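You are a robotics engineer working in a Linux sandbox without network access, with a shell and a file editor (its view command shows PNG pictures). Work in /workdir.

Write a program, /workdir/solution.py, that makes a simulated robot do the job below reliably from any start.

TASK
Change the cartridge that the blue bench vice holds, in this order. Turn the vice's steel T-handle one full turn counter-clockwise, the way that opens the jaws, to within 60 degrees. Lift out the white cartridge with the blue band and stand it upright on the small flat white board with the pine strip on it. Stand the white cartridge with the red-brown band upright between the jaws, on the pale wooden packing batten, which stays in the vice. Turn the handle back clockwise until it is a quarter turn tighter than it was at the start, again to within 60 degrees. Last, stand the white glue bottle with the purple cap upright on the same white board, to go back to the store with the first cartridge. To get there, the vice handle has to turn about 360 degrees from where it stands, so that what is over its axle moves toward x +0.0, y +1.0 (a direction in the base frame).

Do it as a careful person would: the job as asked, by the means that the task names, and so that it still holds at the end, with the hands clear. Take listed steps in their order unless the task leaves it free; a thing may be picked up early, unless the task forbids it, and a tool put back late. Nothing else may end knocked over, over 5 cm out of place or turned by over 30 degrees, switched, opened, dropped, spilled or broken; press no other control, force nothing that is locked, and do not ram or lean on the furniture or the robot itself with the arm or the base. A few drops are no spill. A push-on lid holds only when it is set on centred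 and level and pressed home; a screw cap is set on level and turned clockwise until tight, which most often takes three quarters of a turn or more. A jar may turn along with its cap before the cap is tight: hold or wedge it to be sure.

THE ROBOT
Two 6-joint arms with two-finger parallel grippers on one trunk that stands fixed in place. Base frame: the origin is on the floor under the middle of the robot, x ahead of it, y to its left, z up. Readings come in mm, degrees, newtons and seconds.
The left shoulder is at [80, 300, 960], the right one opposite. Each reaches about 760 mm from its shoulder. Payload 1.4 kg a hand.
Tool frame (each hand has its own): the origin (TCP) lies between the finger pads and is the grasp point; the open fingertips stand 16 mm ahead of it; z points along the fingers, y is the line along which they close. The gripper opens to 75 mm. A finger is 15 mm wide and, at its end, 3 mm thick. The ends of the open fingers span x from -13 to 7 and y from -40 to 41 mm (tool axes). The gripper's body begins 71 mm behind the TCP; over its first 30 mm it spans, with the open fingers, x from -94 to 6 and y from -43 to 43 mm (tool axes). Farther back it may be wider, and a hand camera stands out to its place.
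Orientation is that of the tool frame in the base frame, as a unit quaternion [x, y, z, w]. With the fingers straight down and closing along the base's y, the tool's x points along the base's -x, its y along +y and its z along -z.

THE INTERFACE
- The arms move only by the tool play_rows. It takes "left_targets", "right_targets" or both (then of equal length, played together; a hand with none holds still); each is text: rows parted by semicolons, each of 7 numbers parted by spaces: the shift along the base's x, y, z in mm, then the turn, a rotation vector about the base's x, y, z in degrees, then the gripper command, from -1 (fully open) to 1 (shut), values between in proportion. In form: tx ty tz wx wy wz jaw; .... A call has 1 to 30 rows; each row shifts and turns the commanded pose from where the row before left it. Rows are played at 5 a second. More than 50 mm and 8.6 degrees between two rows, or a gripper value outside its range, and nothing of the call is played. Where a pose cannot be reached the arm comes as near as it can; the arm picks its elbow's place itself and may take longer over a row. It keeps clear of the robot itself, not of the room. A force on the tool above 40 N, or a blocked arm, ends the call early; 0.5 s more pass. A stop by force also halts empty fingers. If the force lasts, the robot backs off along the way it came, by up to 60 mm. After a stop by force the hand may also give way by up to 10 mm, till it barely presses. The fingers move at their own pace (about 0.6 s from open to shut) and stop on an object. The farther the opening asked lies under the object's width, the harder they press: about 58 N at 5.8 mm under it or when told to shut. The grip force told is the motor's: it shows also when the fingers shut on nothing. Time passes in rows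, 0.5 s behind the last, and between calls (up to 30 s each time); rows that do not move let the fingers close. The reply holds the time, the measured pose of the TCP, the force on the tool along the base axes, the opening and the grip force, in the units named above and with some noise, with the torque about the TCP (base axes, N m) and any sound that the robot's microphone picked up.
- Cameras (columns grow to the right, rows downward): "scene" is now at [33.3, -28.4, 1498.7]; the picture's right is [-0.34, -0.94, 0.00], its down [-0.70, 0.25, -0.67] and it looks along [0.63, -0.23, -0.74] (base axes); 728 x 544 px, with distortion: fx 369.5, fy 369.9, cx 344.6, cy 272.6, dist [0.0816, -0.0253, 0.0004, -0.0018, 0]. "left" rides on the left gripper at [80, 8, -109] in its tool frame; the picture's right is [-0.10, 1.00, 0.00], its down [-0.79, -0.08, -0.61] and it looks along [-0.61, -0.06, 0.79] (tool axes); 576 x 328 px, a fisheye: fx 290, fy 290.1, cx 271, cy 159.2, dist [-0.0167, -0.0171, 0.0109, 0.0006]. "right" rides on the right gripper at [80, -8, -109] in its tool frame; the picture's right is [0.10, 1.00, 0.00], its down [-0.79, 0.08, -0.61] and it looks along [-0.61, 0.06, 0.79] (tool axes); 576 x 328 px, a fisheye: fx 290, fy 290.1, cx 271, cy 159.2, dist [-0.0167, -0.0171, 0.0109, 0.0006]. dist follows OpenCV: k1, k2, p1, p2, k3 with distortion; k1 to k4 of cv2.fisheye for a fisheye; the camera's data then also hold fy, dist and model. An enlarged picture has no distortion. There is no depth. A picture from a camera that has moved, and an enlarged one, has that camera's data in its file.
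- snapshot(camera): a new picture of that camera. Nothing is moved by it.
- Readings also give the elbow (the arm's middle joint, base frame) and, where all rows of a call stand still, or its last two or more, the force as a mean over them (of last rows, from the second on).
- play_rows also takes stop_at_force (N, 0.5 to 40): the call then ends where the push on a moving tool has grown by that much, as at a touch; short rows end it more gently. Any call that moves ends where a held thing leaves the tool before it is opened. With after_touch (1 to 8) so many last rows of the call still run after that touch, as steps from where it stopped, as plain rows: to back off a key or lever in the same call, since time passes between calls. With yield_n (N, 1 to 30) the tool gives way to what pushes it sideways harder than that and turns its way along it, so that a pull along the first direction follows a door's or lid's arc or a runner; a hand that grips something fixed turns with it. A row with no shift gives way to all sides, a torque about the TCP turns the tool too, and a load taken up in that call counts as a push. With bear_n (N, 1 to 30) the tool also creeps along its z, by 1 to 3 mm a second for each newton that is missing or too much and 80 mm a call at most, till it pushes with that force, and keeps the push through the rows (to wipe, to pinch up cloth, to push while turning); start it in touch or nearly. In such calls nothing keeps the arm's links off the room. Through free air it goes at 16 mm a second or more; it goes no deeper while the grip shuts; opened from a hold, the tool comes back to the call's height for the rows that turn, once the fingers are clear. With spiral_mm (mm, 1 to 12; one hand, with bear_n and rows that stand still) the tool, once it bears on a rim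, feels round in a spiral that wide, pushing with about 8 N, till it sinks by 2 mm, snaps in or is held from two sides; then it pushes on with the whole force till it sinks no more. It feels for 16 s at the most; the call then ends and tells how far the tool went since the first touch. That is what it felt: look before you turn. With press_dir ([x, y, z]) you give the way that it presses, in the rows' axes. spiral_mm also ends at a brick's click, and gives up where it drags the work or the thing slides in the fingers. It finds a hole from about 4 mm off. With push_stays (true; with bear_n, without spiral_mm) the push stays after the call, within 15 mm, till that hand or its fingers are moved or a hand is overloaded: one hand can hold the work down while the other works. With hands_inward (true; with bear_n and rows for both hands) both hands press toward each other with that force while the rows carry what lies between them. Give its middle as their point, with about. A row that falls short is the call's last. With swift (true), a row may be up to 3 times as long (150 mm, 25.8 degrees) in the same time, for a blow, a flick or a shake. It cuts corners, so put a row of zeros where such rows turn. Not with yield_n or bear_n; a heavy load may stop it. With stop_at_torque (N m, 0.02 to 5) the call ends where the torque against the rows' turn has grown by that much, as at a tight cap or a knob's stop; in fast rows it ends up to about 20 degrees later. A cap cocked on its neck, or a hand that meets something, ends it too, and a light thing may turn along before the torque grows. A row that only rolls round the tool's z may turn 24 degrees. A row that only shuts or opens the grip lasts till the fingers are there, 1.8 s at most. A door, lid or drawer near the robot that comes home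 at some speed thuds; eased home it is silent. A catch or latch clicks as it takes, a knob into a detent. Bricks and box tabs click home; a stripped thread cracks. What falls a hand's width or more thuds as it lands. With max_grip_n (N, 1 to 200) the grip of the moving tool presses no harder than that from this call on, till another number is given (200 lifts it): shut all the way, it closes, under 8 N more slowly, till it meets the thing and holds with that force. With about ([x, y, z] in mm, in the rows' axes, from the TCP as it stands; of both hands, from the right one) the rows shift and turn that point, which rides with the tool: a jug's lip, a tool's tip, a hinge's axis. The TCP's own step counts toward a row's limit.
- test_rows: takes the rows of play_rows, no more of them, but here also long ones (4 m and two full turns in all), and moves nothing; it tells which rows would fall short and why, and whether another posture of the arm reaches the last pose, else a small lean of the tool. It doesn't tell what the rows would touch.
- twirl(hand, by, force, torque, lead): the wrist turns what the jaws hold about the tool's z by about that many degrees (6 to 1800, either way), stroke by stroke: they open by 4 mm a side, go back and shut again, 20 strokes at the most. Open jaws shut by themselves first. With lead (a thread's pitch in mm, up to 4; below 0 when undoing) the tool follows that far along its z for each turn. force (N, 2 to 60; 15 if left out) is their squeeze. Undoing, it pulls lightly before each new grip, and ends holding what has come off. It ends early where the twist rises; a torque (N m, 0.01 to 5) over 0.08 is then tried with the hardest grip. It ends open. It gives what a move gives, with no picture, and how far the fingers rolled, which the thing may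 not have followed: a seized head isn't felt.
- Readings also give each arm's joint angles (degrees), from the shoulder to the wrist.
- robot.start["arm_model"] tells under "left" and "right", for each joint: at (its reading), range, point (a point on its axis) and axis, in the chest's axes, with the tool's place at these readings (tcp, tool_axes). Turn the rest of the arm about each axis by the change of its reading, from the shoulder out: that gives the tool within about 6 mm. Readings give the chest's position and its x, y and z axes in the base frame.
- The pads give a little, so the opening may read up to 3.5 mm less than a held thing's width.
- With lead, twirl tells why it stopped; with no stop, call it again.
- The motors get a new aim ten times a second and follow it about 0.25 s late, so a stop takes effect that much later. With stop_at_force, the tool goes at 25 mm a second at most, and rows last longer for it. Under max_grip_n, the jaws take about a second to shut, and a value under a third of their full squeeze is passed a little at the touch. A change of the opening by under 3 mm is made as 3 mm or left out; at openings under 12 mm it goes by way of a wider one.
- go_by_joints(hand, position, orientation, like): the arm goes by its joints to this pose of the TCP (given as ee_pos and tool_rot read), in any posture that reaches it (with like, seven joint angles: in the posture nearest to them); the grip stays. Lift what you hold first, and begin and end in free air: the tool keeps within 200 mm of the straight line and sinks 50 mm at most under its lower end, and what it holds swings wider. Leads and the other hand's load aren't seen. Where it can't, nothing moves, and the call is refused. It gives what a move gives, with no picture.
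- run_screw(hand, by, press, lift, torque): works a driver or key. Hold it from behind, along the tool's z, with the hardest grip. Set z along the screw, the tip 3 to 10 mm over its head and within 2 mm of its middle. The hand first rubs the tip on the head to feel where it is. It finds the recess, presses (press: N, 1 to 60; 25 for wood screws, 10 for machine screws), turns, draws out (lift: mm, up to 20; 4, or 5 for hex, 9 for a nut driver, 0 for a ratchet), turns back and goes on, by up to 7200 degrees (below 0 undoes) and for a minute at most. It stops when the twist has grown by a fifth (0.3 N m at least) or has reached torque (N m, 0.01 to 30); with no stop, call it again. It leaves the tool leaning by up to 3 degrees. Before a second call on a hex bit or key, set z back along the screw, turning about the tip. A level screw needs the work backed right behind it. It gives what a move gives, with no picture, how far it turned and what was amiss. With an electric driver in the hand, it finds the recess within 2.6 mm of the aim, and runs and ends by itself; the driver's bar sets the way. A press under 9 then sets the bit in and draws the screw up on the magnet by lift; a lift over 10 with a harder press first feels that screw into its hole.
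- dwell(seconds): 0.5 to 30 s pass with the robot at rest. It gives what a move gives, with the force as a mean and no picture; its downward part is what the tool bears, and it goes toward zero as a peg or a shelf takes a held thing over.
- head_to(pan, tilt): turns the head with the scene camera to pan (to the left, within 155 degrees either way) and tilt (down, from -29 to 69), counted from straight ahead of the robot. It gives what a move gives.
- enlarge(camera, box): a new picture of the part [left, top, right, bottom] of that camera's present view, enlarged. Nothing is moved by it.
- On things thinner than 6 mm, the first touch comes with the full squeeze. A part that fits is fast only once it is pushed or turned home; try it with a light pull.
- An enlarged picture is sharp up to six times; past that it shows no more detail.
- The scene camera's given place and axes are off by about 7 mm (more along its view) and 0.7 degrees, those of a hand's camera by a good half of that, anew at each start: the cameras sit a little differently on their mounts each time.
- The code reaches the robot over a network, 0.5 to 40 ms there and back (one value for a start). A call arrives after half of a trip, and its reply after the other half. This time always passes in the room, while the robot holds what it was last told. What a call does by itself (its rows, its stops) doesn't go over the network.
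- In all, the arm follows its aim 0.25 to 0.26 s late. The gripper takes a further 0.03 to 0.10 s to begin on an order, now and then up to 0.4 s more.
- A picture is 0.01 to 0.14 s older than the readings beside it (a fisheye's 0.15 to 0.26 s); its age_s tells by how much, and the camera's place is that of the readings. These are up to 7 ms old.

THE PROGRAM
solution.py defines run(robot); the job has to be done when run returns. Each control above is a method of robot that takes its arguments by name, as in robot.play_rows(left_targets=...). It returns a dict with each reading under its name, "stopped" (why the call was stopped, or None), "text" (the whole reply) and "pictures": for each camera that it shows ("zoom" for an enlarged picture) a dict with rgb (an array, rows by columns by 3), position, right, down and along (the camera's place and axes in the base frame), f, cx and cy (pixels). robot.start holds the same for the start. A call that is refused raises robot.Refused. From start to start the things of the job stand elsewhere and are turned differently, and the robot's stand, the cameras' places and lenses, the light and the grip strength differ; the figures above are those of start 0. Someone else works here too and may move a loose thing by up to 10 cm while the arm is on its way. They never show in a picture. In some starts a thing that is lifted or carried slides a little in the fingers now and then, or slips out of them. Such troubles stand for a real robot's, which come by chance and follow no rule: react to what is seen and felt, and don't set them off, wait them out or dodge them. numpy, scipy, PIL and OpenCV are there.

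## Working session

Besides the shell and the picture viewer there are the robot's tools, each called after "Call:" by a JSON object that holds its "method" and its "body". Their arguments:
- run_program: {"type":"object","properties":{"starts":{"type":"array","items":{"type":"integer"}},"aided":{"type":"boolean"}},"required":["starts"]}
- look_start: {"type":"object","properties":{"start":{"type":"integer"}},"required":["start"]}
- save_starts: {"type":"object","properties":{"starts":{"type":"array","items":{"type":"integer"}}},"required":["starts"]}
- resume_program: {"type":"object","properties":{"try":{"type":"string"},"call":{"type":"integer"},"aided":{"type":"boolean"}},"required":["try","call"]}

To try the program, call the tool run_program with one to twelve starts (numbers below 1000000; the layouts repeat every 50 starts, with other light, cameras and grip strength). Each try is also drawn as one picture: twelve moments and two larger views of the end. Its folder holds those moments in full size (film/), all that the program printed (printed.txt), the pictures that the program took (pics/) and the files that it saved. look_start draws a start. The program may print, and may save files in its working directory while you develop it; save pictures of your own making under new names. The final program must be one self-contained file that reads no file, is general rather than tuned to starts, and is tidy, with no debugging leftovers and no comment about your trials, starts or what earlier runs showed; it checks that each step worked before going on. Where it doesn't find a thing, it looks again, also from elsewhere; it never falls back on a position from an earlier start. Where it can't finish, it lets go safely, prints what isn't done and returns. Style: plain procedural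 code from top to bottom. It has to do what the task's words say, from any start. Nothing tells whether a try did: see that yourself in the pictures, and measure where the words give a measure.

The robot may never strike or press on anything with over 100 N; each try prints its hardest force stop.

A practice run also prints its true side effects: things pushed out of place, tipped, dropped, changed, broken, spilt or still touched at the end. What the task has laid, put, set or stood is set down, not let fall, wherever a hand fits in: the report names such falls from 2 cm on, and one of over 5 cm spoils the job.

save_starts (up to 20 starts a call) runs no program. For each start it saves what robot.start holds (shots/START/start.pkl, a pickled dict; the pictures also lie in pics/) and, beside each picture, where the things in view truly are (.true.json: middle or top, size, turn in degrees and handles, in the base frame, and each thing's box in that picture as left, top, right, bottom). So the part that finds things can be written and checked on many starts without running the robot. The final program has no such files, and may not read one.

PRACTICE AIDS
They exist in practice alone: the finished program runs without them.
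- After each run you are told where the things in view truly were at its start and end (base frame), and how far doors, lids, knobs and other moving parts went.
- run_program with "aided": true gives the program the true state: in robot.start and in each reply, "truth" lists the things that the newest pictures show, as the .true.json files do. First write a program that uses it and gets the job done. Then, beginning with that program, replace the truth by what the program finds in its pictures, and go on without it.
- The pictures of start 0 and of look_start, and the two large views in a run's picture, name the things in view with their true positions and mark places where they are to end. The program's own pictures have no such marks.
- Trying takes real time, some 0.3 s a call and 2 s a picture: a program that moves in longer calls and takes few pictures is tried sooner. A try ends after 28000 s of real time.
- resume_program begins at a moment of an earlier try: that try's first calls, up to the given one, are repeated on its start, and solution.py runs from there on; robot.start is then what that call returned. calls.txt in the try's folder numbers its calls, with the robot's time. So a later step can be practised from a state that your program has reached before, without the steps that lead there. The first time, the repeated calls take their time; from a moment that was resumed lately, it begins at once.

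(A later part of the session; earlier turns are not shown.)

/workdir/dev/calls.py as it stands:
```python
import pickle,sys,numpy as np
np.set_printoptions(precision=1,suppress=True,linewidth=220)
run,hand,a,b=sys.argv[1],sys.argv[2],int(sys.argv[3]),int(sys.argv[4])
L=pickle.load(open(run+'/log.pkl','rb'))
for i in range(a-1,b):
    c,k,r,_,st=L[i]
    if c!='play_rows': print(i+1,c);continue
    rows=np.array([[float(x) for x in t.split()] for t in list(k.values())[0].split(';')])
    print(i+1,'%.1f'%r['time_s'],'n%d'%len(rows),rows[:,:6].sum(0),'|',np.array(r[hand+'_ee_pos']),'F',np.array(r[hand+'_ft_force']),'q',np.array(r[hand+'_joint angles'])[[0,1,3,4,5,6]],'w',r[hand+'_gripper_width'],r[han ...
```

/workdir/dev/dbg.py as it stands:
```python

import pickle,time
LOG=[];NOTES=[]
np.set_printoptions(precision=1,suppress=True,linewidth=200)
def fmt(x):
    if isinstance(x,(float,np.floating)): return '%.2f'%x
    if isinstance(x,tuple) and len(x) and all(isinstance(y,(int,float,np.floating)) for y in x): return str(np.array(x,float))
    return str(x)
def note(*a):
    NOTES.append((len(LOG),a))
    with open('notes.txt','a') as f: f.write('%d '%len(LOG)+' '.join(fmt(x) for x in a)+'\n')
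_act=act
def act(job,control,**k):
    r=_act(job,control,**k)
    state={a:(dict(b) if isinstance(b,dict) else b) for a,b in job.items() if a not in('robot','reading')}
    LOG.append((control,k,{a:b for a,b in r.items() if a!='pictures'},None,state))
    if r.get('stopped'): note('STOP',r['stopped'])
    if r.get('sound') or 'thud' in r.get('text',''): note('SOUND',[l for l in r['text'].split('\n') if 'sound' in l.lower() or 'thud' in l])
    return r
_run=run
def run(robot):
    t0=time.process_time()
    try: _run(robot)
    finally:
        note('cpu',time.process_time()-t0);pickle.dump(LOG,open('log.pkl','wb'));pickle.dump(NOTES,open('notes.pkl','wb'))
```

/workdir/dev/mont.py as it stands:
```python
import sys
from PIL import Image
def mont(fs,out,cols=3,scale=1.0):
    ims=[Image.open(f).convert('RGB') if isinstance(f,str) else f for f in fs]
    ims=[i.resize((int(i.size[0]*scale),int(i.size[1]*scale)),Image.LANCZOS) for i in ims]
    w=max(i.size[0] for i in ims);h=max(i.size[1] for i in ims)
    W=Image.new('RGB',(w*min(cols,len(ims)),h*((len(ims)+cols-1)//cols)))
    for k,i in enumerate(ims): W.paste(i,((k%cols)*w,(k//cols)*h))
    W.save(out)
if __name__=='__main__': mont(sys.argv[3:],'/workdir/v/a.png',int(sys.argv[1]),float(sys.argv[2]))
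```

```bash
cd /workdir; python3 dev/calls.py runs/034_start41 left 613 644 | cut -c1-200; ls runs/034_start41/pics | grep png | awk -F_ '$1>640' | tr '\n' ' '; echo; ls runs/034_start41/film; sed -n 255,288p runs/033_start46/calls.txt | tr '\n' ';'
```

```text
613 1060.0 n26 [ 589.1 -428.6 -224.9   -2.1   -4.2  -66.3] | [ 510.9  291.  1000.8] F [-3.2  2.1 -1.6] q [ 13.   12.7  98.   28.9 132.7  38.7] w 75.0 0.1  []
614 snapshot
615 1061.8 n5 [ 35.7  13.8 -24.1  -0.9  -3.1   0.1] | [545.3 302.3 977.6] F [-4.   0.  -0.2] q [ 10.4  18.4  98.   18.6 131.3  36.3] w 75.0 0.0  []
616 snapshot
617 1063.7 n5 [ 37.8  40.4 -31.7  -0.7  -0.3  -0.1] | [585.1 340.9 948.3] F [-1.5 -0.3  0.9] q [  4.1  26.2  94.7  10.  125.8  31.3] w 75.0 0.1  []
618 1064.9 n3 [-1.6  1.5 -1.9  0.2  0.3  0.3] | [585.4 342.  948.6] F [-1.7 -0.2  0.5] q [  4.   26.2  94.8   9.8 125.8  31.3] w 75.0 0.1  []
619 1066.0 n3 [-1.9  0.6 -2.2  0.2  0.4  0.1] | [584.8 342.1 946.4] F [ 1.6 -1.   2. ] q [  4.1  26.2  95.2   9.4 125.9  31.2] w 75.0 0.0  []
620 1067.5 n3 [0. 0. 0. 0. 0. 0.] | [584.6 345.4 947.4] F [-1.9 -0.8  0.5] q [  3.9  26.2  95.2   9.2 126.5  31. ] w 45.2 59.8  []
621 1068.9 n3 [0. 0. 0. 0. 0. 0.] | [584.6 345.5 947.4] F [-1.9 -0.9  0.6] q [  3.9  26.2  95.2   9.2 126.5  31. ] w 57.3 0.0  []
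622 1070.2 n3 [0. 0. 0. 0. 0. 0.] | [584.3 345.8 947.5] F [ 0.3 -0.5  1.6] q [  3.9  26.3  95.2   9.2 126.7  30.9] w 45.9 60.7  []
623 1072.8 n9 [10.6  0.7 59.9  0.3 -4.9  0.8] | [586.3 345.6 972.2] F [ 1.6  0.8 -4.7] q [  3.9  25.6  89.9  15.9 126.8  31. ] w 45.8 59.7  []
624 1074.3 n5 [-1.  -0.8  8.5 -0.  -0.5 -0. ] | [586.8 344.4 985.9] F [ 6.3 -0.6 -2.5] q [  4.   24.9  88.1  17.9 126.8  31.2] w 45.2 56.6  []
625 1079.7 n24 [  26.6 -103.9   29.1    6.7   -0.4  -78.1] | [ 614.1  242.4 1026.1] F [ 1.5  0.  -1.1] q [ -1.8  28.   76.1  22.1  58.4 -18.9] w 45.2 55.5  []
626 1081.6 n7 [ -0.8   2.2 -17.3  -0.5   2.1   0.1] | [ 612.7  245.4 1011.3] F [0.6 0.  0.3] q [ -2.1  29.1  76.6  22.3  58.3 -18.9] w 45.2 55.7  []
627 snapshot
628 head_to
629 enlarge
630 head_to
631 enlarge
632 1086.4 n6 [ -2.6 -13.2   1.5  -0.5  -0.2  -0.2] | [ 610.8  234.3 1003.7] F [ 1.7  0.2 -1.7] q [ -1.   29.1  78.3  20.6  58.4 -17.8] w 45.2 56.2  []
633 1087.9 n5 [-0.8 -1.5  7.1  0.3 -0.5  0.3] | [ 611.3  233.2 1006.9] F [ 5.9  0.2 -1.3] q [ -0.8  29.   77.8  21.1  58.9 -17.7] w 45.2 55.4  []
634 1089.5 n5 [-1.1 -0.6  4.4  0.1 -0.4  0.1] | [ 610.1  232.2 1009.1] F [ 5.4  0.9 -0.9] q [ -0.7  28.6  78.1  21.1  59.1 -17.7] w 45.2 56.5  []
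635 1091.0 n5 [-0.1  0.2  2.6  0.1 -0.3  0.1] | [ 609.9  232.  1013. ] F [ 8.5  0.3 -0.6] q [ -0.6  28.5  77.3  21.9  59.1 -17.7] w 45.2 56.1  []
636 1093.5 n10 [ 11.5  10.4 -41.6   0.1  -0.3   0.2] | [617.7 240.8 978.9] F [ 0.3 -0.4 -1.9] q [ -1.6  30.2  83.3  13.1  58.8 -18. ] w 45.2 55.6  []
637 1095.1 n5 [ 1.9  1.1 -6.4 -0.   0.8 -0.3] | [620.5 241.2 976.2] F [ 1.8  0.6 -0.3] q [ -1.6  31.3  81.7  14.2  58.6 -18.5] w 45.2 56.0  []
638 1096.6 n5 [-0.3  0.8 -4.2 -0.2  0.4 -0.1] | [620.2 242.  972.3] F [ 1.  -1.1 -1. ] q [ -1.7  31.5  82.3  13.6  58.5 -18.4] w 45.2 55.7  []
639 1098.5 n7 [ -5.7   1.2 -16.6   0.2   3.1   0.4] | [618.4 242.6 966.5] F [-1.   0.2  0.2] q [ -1.8  31.9  82.5  14.   58.4 -18.5] w 45.2 56.3  []
640 1100.5 n7 [ -6.5   1.2 -15.9   0.3   3.    0.4] | [618.4 242.6 965.4] F [-0.7 -0.6  3.1] q [ -1.8  32.1  82.3  14.2  58.4 -18.5] w 45.2 55.3  []
641 1102.7 n3 [0. 0. 0. 0. 0. 0.] | [618.4 241.3 966.9] F [-0.4  0.5  0.2] q [ -1.7  32.   82.3  14.2  58.4 -18.5] w 75.0 0.1  []
642 1104.4 n6 [-60.   41.3  43.8  -0.1  -0.6   0.2] | [556.2 285.8 990.8] F [4.4 1.1 0.5] q [ -7.9  19.6  92.7  21.1  54.7 -22.8] w 75.0 0.1  []
643 1110.6 n27 [-632.3  432.7  238.8    8.2    2.7  141.1] | [ -76.7  722.2 1230.5] F [ 1.  -1.  -3.8] q [-108.2   10.8   50.9   58.    89.1   -1.2] w 75.0 0.1  []
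644 head_to
643_zoom.png 645_zoom.png 647_zoom.png 649_zoom.png 651_left.png 655_zoom.png 657_zoom.png 659_zoom.png 661_zoom.png 663_left.png 665_left.png 677_left.png 679_zoom.png 681_zoom.png 695_zoom.png 697_zoom.png 699_zoom.png 701_zoom.png 703_scene.png 705_scene.png 707_scene.png 709_zoom.png 711_scene.png 713_scene.png 715_scene.png 717_zoom.png 719_left.png 720_left.png 723_zoom.png 725_right.png 726_right.png 729_left.png 730_left.png 733_zoom.png 735_right.png 736_right.png 739_left.png 740_left.png 744_right.png 745_right.png 
00_0s.png
01_45s.png
02_155s.png
03_248s.png
04_338s.png
05_393s.png
06_601s.png
07_785s.png
08_967s.png
09_1119s.png
10_1129s.png
11_1208s.png
255 453.4 s play_rows;256 453.4 s snapshot;257 455.2 s play_rows;258 456.4 s play_rows;259 456.4 s snapshot;260 458.0 s play_rows;261 464.2 s play_rows;262 465.4 s head_to;263 465.5 s enlarge;264 466.9 s head_to;265 466.9 s enlarge;266 468.3 s head_to;267 468.3 s enlarge;268 470.1 s head_to;269 470.1 s enlarge;270 478.4 s play_rows;271 479.5 s play_rows;272 479.5 s snapshot;273 481.3 s play_rows;274 482.5 s play_rows;275 482.5 s snapshot;276 484.3 s play_rows;277 485.5 s play_rows;278 486.8 s play_rows;279 489.3 s play_rows;280 490.9 s play_rows;281 494.0 s play_rows;282 496.3 s play_rows;283 498.7 s play_rows;284 501.0 s play_rows;285 502.4 s play_rows;286 504.1 s play_rows;287 511.1 s play_rows;288 512.2 s play_rows;
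```

```bash
cd /workdir; P=runs/034_start41/pics; python3 dev/mont.py 3 0.8 $P/663_left.png $P/665_left.png $P/677_left.png $P/679_zoom.png $P/681_zoom.png $P/701_zoom.png; cp v/a.png v/b.png; ls runs/033_start46/pics | grep png | awk -F_ '$1>285 && $1<340' | tr '\n' ' '; P=runs/033_start46/pics; python3 dev/mont.py 3 0.8 $P/297_left.png $P/311_left.png $P/314_left.png $P/308_zoom.png $P/330_zoom.png $P/337_zoom.png
```

```text
287_zoom.png 289_zoom.png 291_zoom.png 294_left.png 297_left.png 302_zoom.png 304_zoom.png 306_zoom.png 308_zoom.png 311_left.png 314_left.png 330_zoom.png 332_zoom.png 335_zoom.png 337_zoom.png 339_scene.png 
```

View /workdir/v/b.png

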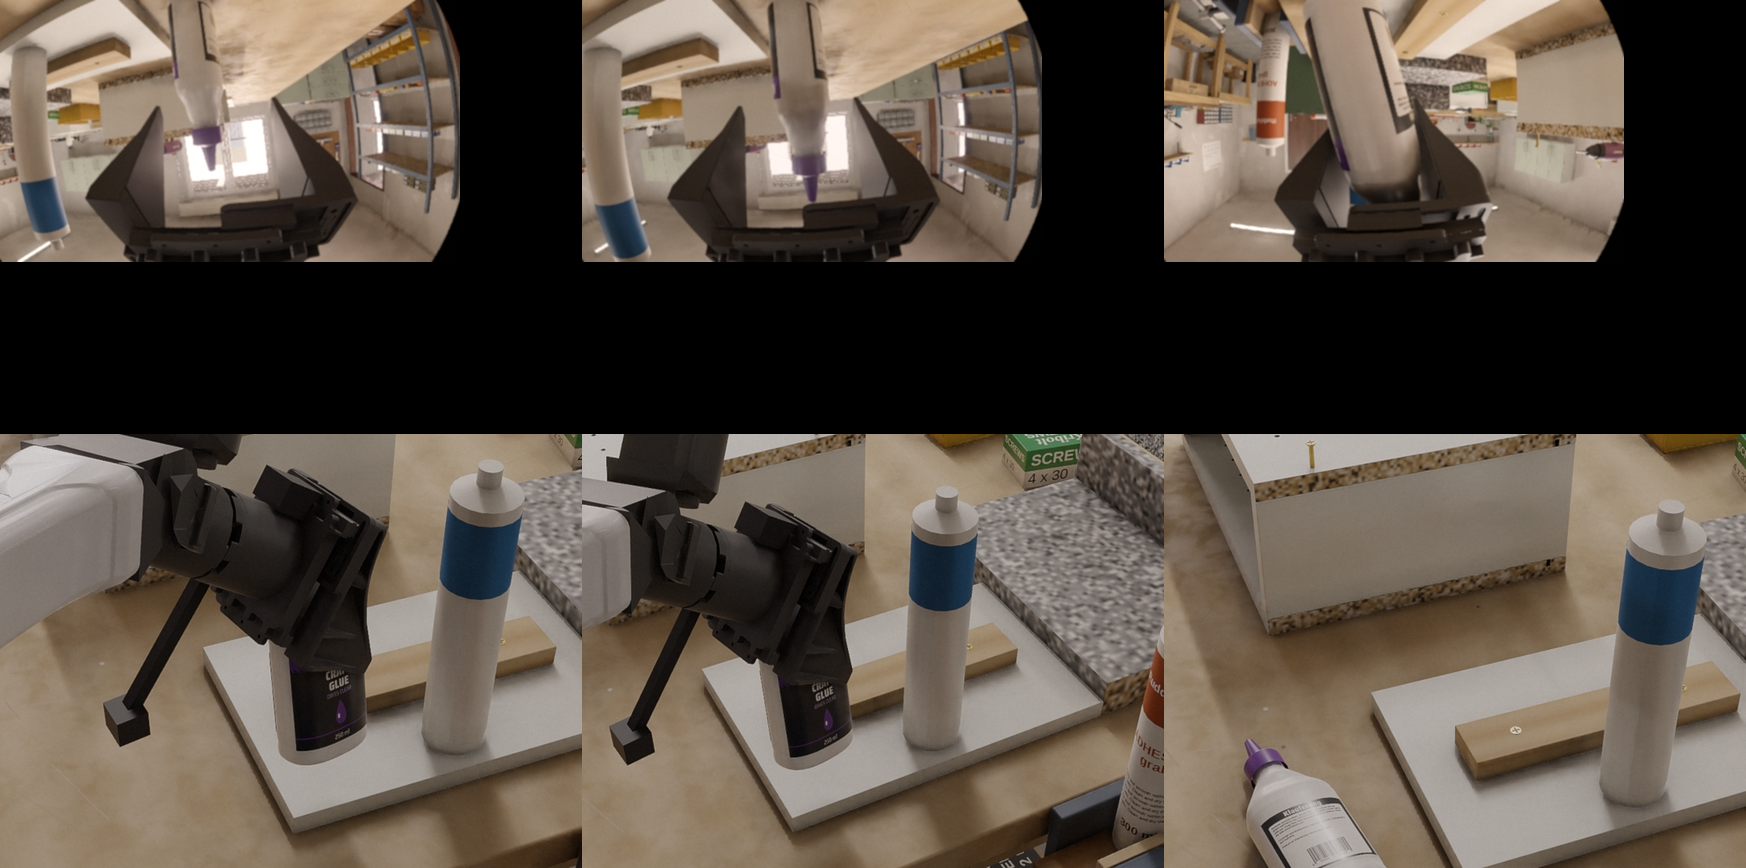

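View /workdir/v/a.png

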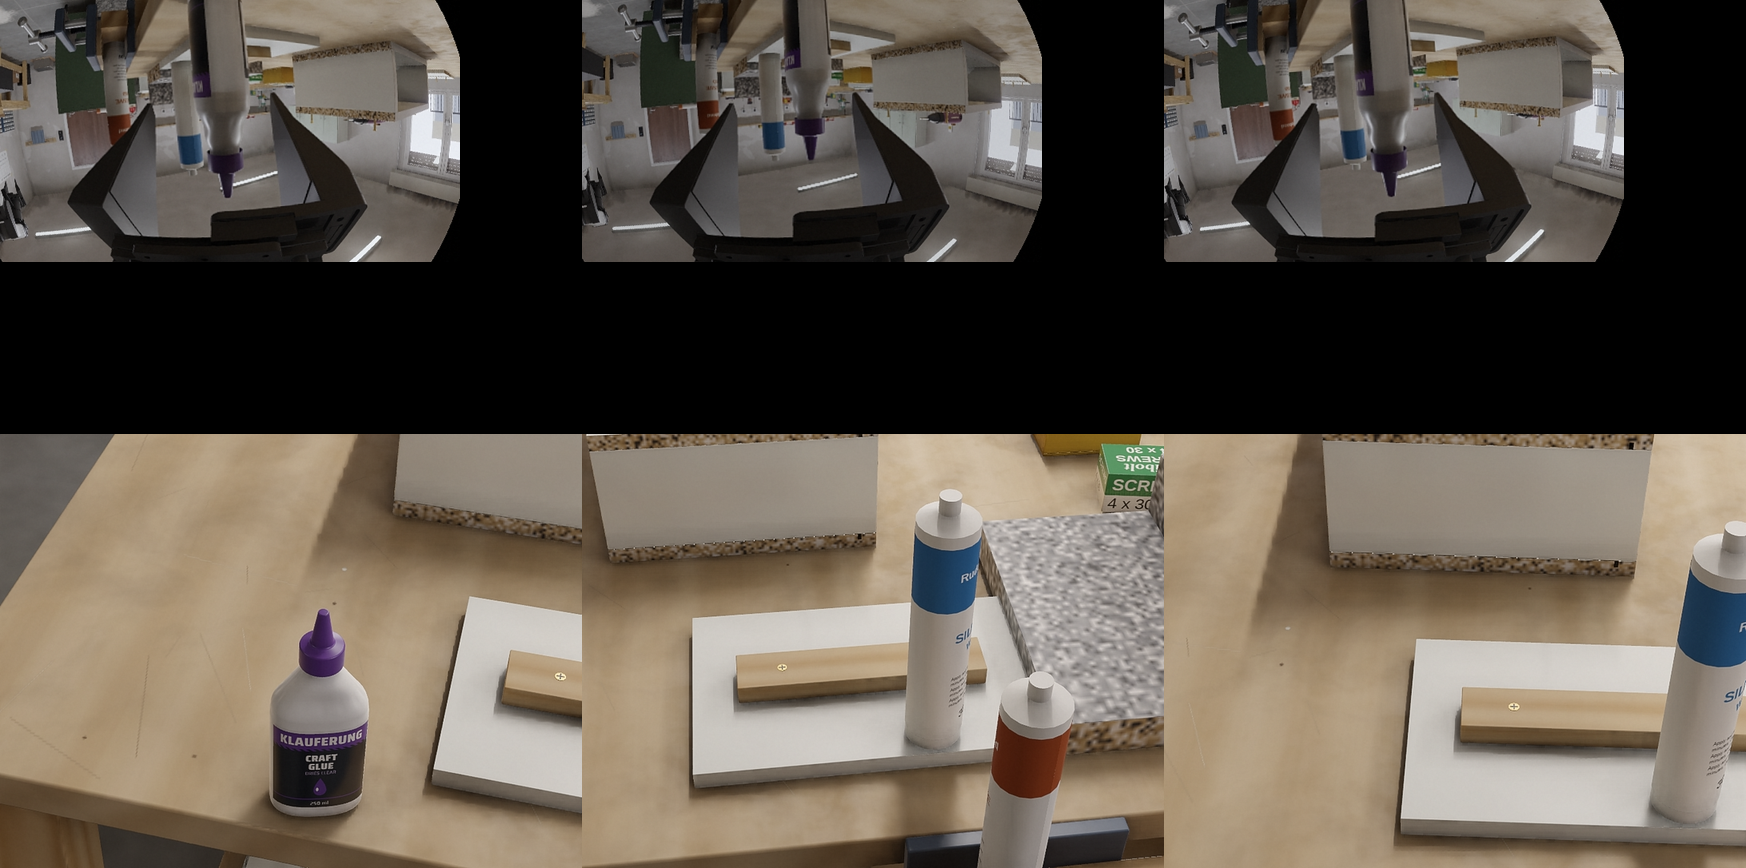

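```bash
cd /workdir; cat > solution.py <<'E'
import numpy as np
def run(robot):
    print(robot.start['text'][:1200])
    robot.snapshot(camera='left'); robot.head_to(pan=5,tilt=46); robot.enlarge(camera='scene',box=[220,180,470,368])
    r=robot.dwell(seconds=0.5); print(r['left_gripper_width'],r['left_ee_pos'])
E
```

```text
(no output)
```

Call:
{"method": "resume_program", "body": {"try": "033_start46", "call": 281}}

```text
start 46: the program ran to its end; ended at 496 s after 4 calls; force stops 0; side effects: wood glue is still touched; picture: runs/044_start46/film.png
truly, at the start (base frame, mm): vice handle middle [351.0, -210.0, 777.0], turned to 720.0 degrees (shut 0.0, open 4900.0); silicone cartridge middle [512.0, -190.0, 940.0], turned 0.0 degrees; cleated board middle [720.0, -106.0, 868.0], turned 90.0 degrees; adhesive cartridge middle [612.0, 202.0, 977.0], turned 87.0 degrees; pale batten middle [511.0, -210.0, 808.0], turned 0.0 degrees; glue bottle middle [588.0, 123.0, 947.0], turned -71.0 degrees; vice jaw middle [472.0, -210.0, 813.0], slid to 6.0 (shut -2.0, open 55.0); pine cleat middle [720.0, -106.0, 886.0], turned 90.0 degrees; worktop end piece middle [770.0, -356.0, 914.0], turned 0.0 degrees
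truly, at the end (base frame, mm): vice handle middle [352.0, -210.0, 777.0], turned to 804.7 degrees (shut 0.0, open 4900.0); silicone cartridge middle [648.0, -159.0, 995.0], turned -3.0 degrees; cleated board middle [720.0, -106.0, 868.0], turned 90.0 degrees; adhesive cartridge middle [512.0, -195.0, 940.0], turned 120.0 degrees; pale batten middle [512.0, -210.0, 808.0], turned 0.0 degrees; glue bottle middle [633.0, 3.0, 988.0], turned -28.0 degrees; left cleat screw middle [720.0, -36.0, 884.0], slid to 26.0 (shut -1.0, open 27.0); pine cleat middle [720.0, -106.0, 886.0], turned 90.0 degrees; front right carcass screw middle [949.0, 80.0, 1023.0], slid to 0.0 (shut -1.0, open 23.0); back right carcass screw middle [949.0, -100.0, 1023.0], slid to 0.0 (shut -1.0, open 23.0); vice jaw middle [473.0, -210.0, 813.0], slid to 6.9 (shut -2.0, open 55.0); worktop end piece middle [770.0, -356.0, 914.0], turned 0.0 degrees
truly, parts that move: vice handle turns from 0 (shut) to 4900 (open) degrees: 720 at the start, 353 to 804.7 on the way, 804.7 at the end; vice jaw slides from -2 (shut) to 55 (open) mm: 6 at the start, 1.9 to 6.9 on the way, 6.9 at the end; front right carcass screw slides from -1 (shut) to 23 (open) mm: 0 at the start, 0 to 0 on the way, 0 at the end; left cleat screw slides from -1 (shut) to 27 (open) mm: 26 at the start, 26 to 26 on the way, 26 at the end; back right carcass screw slides from -1 (shut) to 23 (open) mm: 0 at the start, 0 to 0 on the way, 0 at the end
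time_s: 494.0
left_ee_pos: [642.8, -4.3, 1018.8]
left_tool_rot: [0.199, 0.817, -0.115, 0.529]
left_ft_force: [2.5, -0.8, -0.8]
left_ft_torque: [0.0, 0.02, 0.0]
left_gripper_width: 34.6
left_grasp_force: 50.4
left_joint angles: [28.1, 44.3, 0.0, 57.4, 12.7, 91.9, -0.6]
left_elbow: [240.1, 203.8, 1148.9]
right_ee_pos: [-73.5, -718.2, 1236.4]
right_tool_rot: [0.699, 0.509, -0.408, 0.291]
right_ft_force: [0.7, 0.3, -1.8]
right_ft_torque: [-0.05, 0.05, -0.03]
right_gripper_width: 50.2
right_grasp_force: 0.1
right_joint angles: [-107.3, 11.1, 0.0, 48.8, 60.0, 91.0, 0.0]
right_elbow: [38.9, -367.0, 1219.1]
left joints allow a turn about the tool's z of: [110.0, -120.0]
chest position: [0.0, -0.1, 960.1]
chest axes: [[1.0, 0.0, -0.0001], [0.0, 1.0, 0.0], [0.0001, 0.0, 1.0]]
head pan, tilt: [13.6, 43.2]
34.6 [642.8, -4.4, 1018.4]
```

```bash
cd /workdir && ls && ls parts dev && wc -l parts/* && cat dev/build.sh dev/final.sh
```

```text
dev
parts
pics
runs
shots
solution.py
start0
v
dev:
P4.pkl
base.py
build.sh
calls.py
cam.py
cam_part.py
dbg.py
e1.py
e2.py
e3.py
e4.py
e5.py
e6.py
e7.py
e8.py
final.sh
final_v1.py
final_v2.py
gaps.py
handfit0.pkl
handfit1.pkl
k0.py
kin.py
lag.pkl
lag.py
lib.py
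mk_rock.py
mont.py
mounts.pkl
runs.py
runs2.py
s1.py
s2.py
s3.py
s4.py
s5.py
s6.py
shape.py
sight.pkl
sum.sh
t1.py
t10.py
t11.py
t12.py
t2.py
t20.py
t21.py
t22.py
t23.py
t24.py
t3.py
t4.py
t5.py
t6.py
t7.py
t8.py
t9.py
tags.py
truthjob.py
u1.py
u2.py
u3.py
u4.py
u5.py
u6.py
u7.py
v1.py
v10.py
v11.py
v12.py
v13.py
v14.py
v15.py
v2.py
v3.py
v4.py
v5.py
v6.py
v7.py
v8.py
v9.py
w1.py
w2.py
w3.py
w4.py
x19.py
xfake.py
xjam.tpl
xsearch.py

parts:
10_kin.py
20_plan.py
30_move.py
40_world.py
50_grip.py
60_fit.py
62_models.py
64_look.py
70_handle.py
80_steps.py
  127 parts/10_kin.py
  101 parts/20_plan.py
  140 parts/30_move.py
  108 parts/40_world.py
  155 parts/50_grip.py
  150 parts/60_fit.py
   55 parts/62_models.py
  341 parts/64_look.py
  168 parts/70_handle.py
  268 parts/80_steps.py
 1613 total
#!/bin/sh
cd /workdir; cat parts/[1-8]*.py $1 dev/dbg.py > solution.py; python3 -c "import ast;ast.parse(open('solution.py').read())"
cd /workdir; cat parts/[1-8]*.py | grep -v '#DEBUG' > solution.py
```

```bash
cd /workdir && cat parts/30_move.py
```

```text
# ---------------------------------------------------------------- moving
# The job is a dict: the robot, its last readings, each hand's jaw command and what is known of the things.

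BRISK, CALM, SLOW = (42.0, 7.5), (24.0, 4.5), (9.0, 2.0)  # mm and degrees a row


def act(job, control, **arguments):
    reply = getattr(job["robot"], control)(**arguments)
    if "time_s" in reply:
        job["reading"] = reply
    return reply


def joints(job, hand):
    j, side = job["reading"][hand + "_joint angles"], SIDE[hand]
    return np.array([-side * j[0], j[1], j[3], j[4], side * (j[5] - 90), -side * j[6]])


def pose(job, hand):
    reading = job["reading"]
    return np.array(reading[hand + "_ee_pos"]), Rotation.from_quat(reading[hand + "_tool_rot"]).as_matrix()


def opening(job, hand):
    return job["reading"][hand + "_gripper_width"]


def holds(job, hand, name):
    least, greatest = LOOSE[name]["widths"]
    return least - 6 < opening(job, hand) < greatest + 4


def play(job, hand, rows):
    """Plays rows of shift and turn with the hand's jaw command; tells why it was stopped, or None."""
    jaw = 1 - 2 * job["jaw"][hand] / FULL_OPENING
    for first in range(0, len(rows), 30):
        text = "; ".join(" ".join(f"{x:.3f}" for x in (*row, jaw)) for row in rows[first:first + 30])
        stopped = act(job, "play_rows", **{hand + "_targets": text})["stopped"]
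        if stopped:
            return stopped
    return None


def set_jaws(job, hand, width):
    job["jaw"][hand] = width
    play(job, hand, np.zeros((3, 6)))
    return opening(job, hand)


def rows_along(tcps, rots, speed):
    """Rows that follow a finely sampled leg of tool poses, easing in and out."""
    steps = np.hstack([np.diff(tcps, axis=0), spin_between(rots[:-1], rots[1:])])
    cost = np.maximum(np.linalg.norm(steps[:, :3], axis=1) / speed[0], np.linalg.norm(steps[:, 3:], axis=1) / speed[1])
    covered = np.concatenate([[0], np.cumsum(cost + 1e-9)])
    count = int(np.ceil(covered[-1] + 1.3))
    share = np.minimum(np.minimum(np.arange(1, count + 1), np.arange(count, 0, -1)) * 0.4 + 0.15, 1.0)
    at = np.interp(np.concatenate([[0], np.cumsum(share)]) / share.sum() * covered[-1], covered, np.arange(len(covered)))
    index = np.minimum(at.astype(int), len(steps) - 1)
    part = (at - index)[:, None] * steps[index]
    tcps, rots = tcps[index] + part[:, :3], spin(part[:, 3:]) @ rots[index]
    return np.hstack([np.diff(tcps, axis=0), spin_between(rots[:-1], rots[1:])])


def follow(job, hand, legs, speed, force=None):
    """Plays legs of joint vectors, leading the joints by what the hand's force bends them.

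    A new force takes over from the old one along the first leg. A carrying move ends with a nudge up and back,
    which takes up the joints' friction. Tells why the move was stopped, or None."""
    if np.isnan(np.vstack(legs)).any():
        return "out of reach"
    point, old = job["push"][hand]
    new = old if force is None else force
    job["push"][hand] = (point, new)
    rows = []
    for leg in legs:
        led = leg + joint_lead(hand, leg, point, np.linspace(old, new, len(leg)))
        rows.append(rows_along(*link_frames(hand, led)[3], speed))
        old = new
    if job["load"] and force is None:
        rows.append(np.outer([10.0, -10.0], np.append(UP, np.zeros(3))))
    stopped = play(job, hand, np.vstack(rows + [np.zeros((1, 6))]))
    if job["load"] and not holds(job, hand, job["load"]):
        raise Slipped
    return stopped


def straight(hand, start, goal):
    """Joint vectors on the straight way between two tool poses."""
    swing = spin_between(start[1], goal[1])
    count = int(max(np.linalg.norm(goal[0] - start[0]) / 8, np.linalg.norm(swing) / 2)) + 3
    share = np.linspace(0, 1, count)[:, None]
    return solve_joints(hand, start[0] + share * (goal[0] - start[0]), spin(share * swing) @ start[1])


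def move_to(job, hand, tcp, rot, speed=CALM, force=None):
    return follow(job, hand, [straight(hand, pose(job, hand), (tcp, rot))], speed, force)


def settle_at(job, hand, tcp, rot, within=2.0):
    """Takes out what the soft joints fall short by, but doesn't keep pushing down or sideways against something."""
    added = np.zeros(3)
    for _ in range(4):
        now, now_rot = pose(job, hand)
        there = np.linalg.norm(tcp - now) < within and np.linalg.norm(spin_between(now_rot, rot)) < 1.2
        if there or np.linalg.norm(np.minimum(added, [np.inf, np.inf, 0])) > 30:
            break
        added += 0.8 * (tcp - now)
        move_to(job, hand, now + 0.8 * (tcp - now), spin(0.7 * spin_between(now_rot, rot)) @ now_rot)


def travel(job, hand, goal, obstacles):
    """Takes the empty hand round the obstacles to a joint vector."""
    for _ in range(3):
        width = max(opening(job, hand), job["jaw"][hand])
        legs = joint_route(hand, joints(job, hand), goal, obstacles, width) if joint_room(goal) > -5 else None
        if legs is None:
            raise Trouble(f"no clear way for the {hand} arm")
        follow(job, hand, legs, BRISK)
        if np.abs(joints(job, hand) - goal).max() < 8:
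            return
    raise Trouble(f"the {hand} arm doesn't get where it should")


def rise_clear(job, hand):
    """Lifts a hand above all things on the bench, staying over the spot that it covers now."""
    middle = np.array([-44.0, 0.0, -85.0])
    tcp, rot = pose(job, hand)
    centre, yaw, pitch, leg = tcp + rot @ middle, heading(-rot[:, 0]), 0.0, [joints(job, hand)]
    for height in np.arange(centre[2] + 6, 1235, 6):
        while pitch < 90:
            tipped = spin(-pitch * turn(2, yaw)[:, 1]) @ rot
            q = solve_joints(hand, np.array([*centre[:2], height]) - tipped @ middle, tipped)
            if joint_room(q) > 4:
                leg.append(q)
                break
            pitch += 0.5
    job["jaw"][hand] = 0.0
    follow(job, hand, [np.array(leg)], CALM)
```

```bash
cd /workdir && cat parts/80_steps.py
```

```text
# ---------------------------------------------------------------- moving a thing

def held_foot(job, hand, hold):
    tcp, rot = pose(job, hand)
    return tcp + rot @ hold[0]


def grip(job, hand, name):
    """Shuts the fingers on a standing thing, anew while that turns it straighter between them."""
    width = set_jaws(job, hand, 0.0)
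    for _ in range(4):
        if not holds(job, hand, name) or width < LOOSE[name]["widths"][0] + 1.5:
            break
        set_jaws(job, hand, min(width + 12, FULL_OPENING))
        before, width = width, set_jaws(job, hand, 0.0)
        note('  again', before, width) #DEBUG
        if width > before - 0.5:
            break
    return holds(job, hand, name)


def take(job, name, option, leeway):
    """Grips a standing thing, led by the hand's camera; returns the hold, or None if that fails.

    A thing that shows farther from its place than the leeway may have been moved, and is left for a new look."""
    hand, foot, size, model = option["hand"], job["foot"][name], LOOSE[name], thing_model(name)
    tcp, rot = holding_pose(planned_hold(name, option["pitch"]), foot, option["yaw"])
    out, error = way_out(option["yaw"], option["slope"]), np.zeros(6)
    ready = tcp + out + 20 * UP * (joint_room(solve_joints(hand, tcp + out + 20 * UP, rot)) > 0)
    job["jaw"][hand] = FULL_OPENING
    travel(job, hand, solve_joints(hand, ready, rot), obstacles(job, hand))
    settle_at(job, hand, ready, rot, 6.0)
    for doubt, share in ((1.0, 0.7), (0.4, 0.0)):
        seen = see_by_hand(job, hand, name, lambda angle: placed(model, foot, turn(2, job["bottle yaw"] + angle)),
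                           error, doubt)
        if seen is None or np.linalg.norm(seen[0][:2]) > leeway:
            break
        error = seen[0]
        job["offset"][hand] = error[:3]
        goal = tcp + error[:3] + share * out, spin(error[3:] * [1, 1, 0]) @ rot
        if move_to(job, hand, *goal):
            break
        settle_at(job, hand, *goal, 3.0)
    else:
        if grip(job, hand, name):
            note('  gripped', opening(job, hand), joints(job, hand), option["yaw"], job["bottle yaw"]) #DEBUG
            now, held = pose(job, hand)
            pinch = held.T @ (foot + error[:3] + size["grip"] * UP - now) * [1, 0, 1]
            return pinch - size["grip"] * held.T @ UP, turn(2, -option["yaw"]) @ held
        set_jaws(job, hand, FULL_OPENING)
    move_to(job, hand, tcp + error[:3] + out, rot)
    return None


def bring(job, hand, hold, foot, yaw, within=3.0):
    """Takes a held thing straight to a place; tells whether it got there."""
    tcp, rot = holding_pose(hold, foot, yaw)
    move_to(job, hand, tcp, rot, SLOW)
    settle_at(job, hand, tcp, rot, within)
    note('   off', held_foot(job, hand, hold) - foot) #DEBUG
    return np.linalg.norm(held_foot(job, hand, hold) - foot) < 12


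def lift(job, hand, name, hold, foot, yaw):
    """Takes over the weight of the gripped thing and raises its foot to a place; tells whether it got there."""
    job["push"][hand] = (hold[0] + LOOSE[name]["middle"] * hold[1].T @ UP, job["push"][hand][1])
    leg = straight(hand, pose(job, hand), holding_pose(hold, foot, yaw))
    follow(job, hand, [np.array([leg[0]] * 6), leg], (14.0, 2.0), LOOSE[name]["weight"] * UP)
    settle_at(job, hand, *holding_pose(hold, foot, yaw), 7.0)
    note('   lifted', held_foot(job, hand, hold) - foot) #DEBUG
    return np.linalg.norm(held_foot(job, hand, hold) - foot) < 15


def lower_until_standing(job, hand, weight, most):
    """Lets the weight of the held thing down on what lies under it, at most so far down; tells whether it came to stand."""
    (point, force), lowest = job["push"][hand], pose(job, hand)[0][2] - most
    for _ in range(7):
        q, height = joints(job, hand), pose(job, hand)[0][2]
        if height < lowest:
            break
        step = -0.6 * weight * UP
        free_fall = height - link_frames(hand, q + joint_lead(hand, q, point, step))[3][0][2]
        force = force + step
        follow(job, hand, [np.array([q] * 6)], (4.0, 1.0), force)
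        note('   lower', free_fall, height - pose(job, hand)[0][2], force[2]) #DEBUG
        if force[2] < 0 and height - pose(job, hand)[0][2] < 0.2 * free_fall:
            return True
    return False


def set_down(job, hand, name, hold, feet, yaw, sight):
    """Takes a held thing from feet[-1] down to feet[0]; tells whether it stands there, or else backs out with it.

    The height at which it touches sets the hand's offset right, along the line of sight if the thing was seen."""
    offset, number = job["offset"][hand], len(feet) - 1
    while number > 0 and bring(job, hand, hold, feet[number] + offset, yaw):
        number -= 1
    for tolerance in (6.0, 9.0, 12.0) if number == 0 else ():
        bring(job, hand, hold, feet[0] + offset + 4 * UP, yaw)
        standing = lower_until_standing(job, hand, LOOSE[name]["weight"], 30.0)
        miss = held_foot(job, hand, hold) - feet[0] - offset
        note('   stands off', miss) #DEBUG
        if standing and np.linalg.norm(miss) < tolerance:
            job["offset"][hand] = offset
            return True
        trusted = standing and (sight is not None or abs(offset[2] + miss[2] - job["offset"][hand][2]) < 13)
        offset = offset + trusted * miss[2] * (UP if sight is None or feet[0][2] < BENCH_TOP else sight)
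        lift(job, hand, name, hold, feet[1] + offset, yaw)
        if not trusted:
            break
    for foot in feet[number + 1:]:
        bring(job, hand, hold, foot + offset, yaw)
    return False


def held_yaw(job, hand, hold):
    return heading((pose(job, hand)[1] @ hold[1].T)[:, 0])


def let_go(job, hand, name, hold, slope):
    """Opens the fingers and draws them back from a thing."""
    yaw = held_yaw(job, hand, hold)
    job["foot"][name] = held_foot(job, hand, hold) - job["offset"][hand]
    job["foot"][name][2] = level_under(job, job["foot"][name])
    job["push"][hand] = (np.zeros(3), np.zeros(3))
    set_jaws(job, hand, FULL_OPENING)
    move_to(job, hand, pose(job, hand)[0] + way_out(yaw, slope), turn(2, yaw) @ hold[1])


def plan_carry(job, hand, name, hold, start, places):
    """Feet, yaw, slope and route for the first of the places to which the held thing can be taken, or None."""
    offset = job["offset"][hand]
    for feet in places:
        merit, yaw, slope = put_stance(job, hand, name, hold, feet, offset)
        if np.isfinite(merit):
            legs = carry_route(hand, name, hold, start + np.append(offset, 0), np.append(feet[-1] + offset, yaw),
                               obstacles(job, hand, (name,), offset))
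            if legs is not None:
                return feet, yaw, slope, legs
    return None


def carry(job, name, option, hold):
    """Takes the gripped thing to its goal and lets go of it there; if it won't stand there, where it came from."""
    hand, pitch, slope, feet = option["hand"], option["pitch"], option["slope"], lift_feet(job["foot"].pop(name))
    home, standing = goal_feet(job, name, SLOT_SPOTS[0]) if name == "blue" else feet, True
    spots = sorted({option["spot"], *GOALS[name]}, key=lambda spot: np.abs(np.subtract(spot, option["spot"])) @ [100, 1])
    spots.sort(key=lambda spot: -min(put_stance(job, hand, name, hold, goal_feet(job, name, spot),
                                                job["offset"][hand])[0], 12))
    start, job["load"] = np.append(feet[-1], option["yaw"]), name
    try:
        for attempt in range(6):
            places = [goal_feet(job, name, spot) for spot in spots if attempt < 4] + [home] * (not standing)
            plan = plan_carry(job, hand, name, hold, start, places)
            if plan is None:
                break
            standing = False
            if not lift(job, hand, name, hold, start[:3] + job["offset"][hand], start[3]):
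                continue
            feet, yaw, slope, legs = plan
            note(' carry', name, feet[0], yaw, slope, len(legs)) #DEBUG
            if not follow(job, hand, legs, CALM) and bring(job, hand, hold, feet[-1] + job["offset"][hand], yaw, 5.0):
                hold = see_sag(job, hand, hold, pitch) if name == "bottle" else see_slide(job, hand, name, hold, pitch)
                note('hover', name, hand, hold, held_foot(job, hand, hold)) #DEBUG
                sight = see_held(job, hand, name, held_foot(job, hand, hold), yaw)
                if feet[0][2] < BOARD_TOP or not board_has_moved(job):
                    standing = set_down(job, hand, name, hold, feet, yaw, sight)
                    if standing:
                        break
                    spots = spots[1:] + spots[:1]
            start = np.append(held_foot(job, hand, hold) - job["offset"][hand], held_yaw(job, hand, hold))
            start[2] = max(start[2], feet[-1][2])
    except Slipped:
        print(f"The {TITLE[name]} has slipped out of the fingers.")
        standing = opening(job, hand) < 8
    job["load"] = None
    if not standing:
        lower_until_standing(job, hand, LOOSE[name]["weight"], 100.0)
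    let_go(job, hand, name, hold, slope)


def in_place(job, name):
    """Whether a thing was last seen standing where the job wants it."""
    frame, reach = (job["vice"], (12, 65)) if name == "red" else (job["board"], (88, 138))
    return name in job["foot"] and lies_within(frame, job["foot"][name], reach)


def move_thing(job, name):
    """Moves a thing till it is seen standing at its goal."""
    failed = []
    for _ in range(6):
        survey(job)
        if name not in job["foot"]:
            raise Trouble(f"the {TITLE[name]} isn't seen standing anywhere")
        if in_place(job, name):
            return
        option = best_option(job, name, failed[1:])[1]
        if option is None:
            raise Trouble(f"no hand can take the {TITLE[name]} to its place")
        note(name, option) #DEBUG
        hold = take(job, name, option, 50.0 if failed else 20.0)
        failed.append((option["hand"], option["pitch"]))
        if hold is not None:
            carry(job, name, option, hold)
        park(job, option["hand"])
    raise Trouble(f"the {TITLE[name]} doesn't get to its place")


# ---------------------------------------------------------------- the job

def check_places(job, names):
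    """Looks at the things once more, and takes back to the board what doesn't stand on it any longer."""
    if not in_place(job, "red"):
        raise Trouble(f"the {TITLE['red']} isn't seen between the jaws")
    for name in names:
        if not in_place(job, name):
            move_thing(job, name)


def withdraw(job, hand):
    """Lets a hand set down and let go of what it holds, and takes it out of the way where there is a clear way."""
    job["load"] = None
    try:
        if job["jaw"][hand] == 0 and opening(job, hand) > 8:
            if opening(job, hand) > 30:
                lower_until_standing(job, hand, CARTRIDGE["weight"], 100.0)
            job["push"][hand] = (np.zeros(3), np.zeros(3))
            set_jaws(job, hand, FULL_OPENING)
            tcp, rot = pose(job, hand)
            move_to(job, hand, tcp - KNOB_BACK_OFF * rot[:, 2], rot)
        if "board" in job:
            park(job, hand)
    except (Trouble, job["robot"].Refused) as trouble:
        print(f"The {hand} arm stays where it is, as {trouble}.")


STEPS = [("opening the vice by a full turn", turn_handle, 360.0),
         ("standing the blue-band cartridge on the board", move_thing, "blue"),
         ("standing the red-band cartridge between the jaws", move_thing, "red"),
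         ("closing the vice a quarter turn tighter than it was", turn_handle, -90.0),
         ("standing the glue bottle on the board", move_thing, "bottle"),
         ("making sure that all still stands in its place", check_places, ("blue", "bottle"))]


def run(robot):
    job = {"robot": robot, "reading": robot.start, "foot": {}, "parked": {}, "load": None,
           "bottle yaw": 0.0, "crank force": 7.0, "middle": turn(2, robot.start["head pan, tilt"][0]) @ [550.0, 0.0, 900.0],
           "jaw": {hand: FULL_OPENING for hand in SIDE}, "push": {hand: (np.zeros(3), np.zeros(3)) for hand in SIDE},
           "offset": {hand: np.zeros(3) for hand in SIDE}, "handle error": {hand: np.zeros(6) for hand in SIDE}}
    job["mount"] = {"scene": np.zeros(3), **{hand: see_mount(job, hand) for hand in SIDE}}
    left_to_do = list(STEPS)
    try:
        for hand in SIDE:
            rise_clear(job, hand)
        clear_view(job)
        find_vice(job)
        survey(job)
        see_handle(job)
        while left_to_do:
            _, step, argument = left_to_do[0]
            step(job, argument)
            left_to_do.pop(0)
    except (Trouble, robot.Refused) as trouble:
        print(f"Stopped, as {trouble}. Not done: {', '.join(title for title, _, _ in left_to_do)}.")
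        for hand in SIDE:
            withdraw(job, hand)
```

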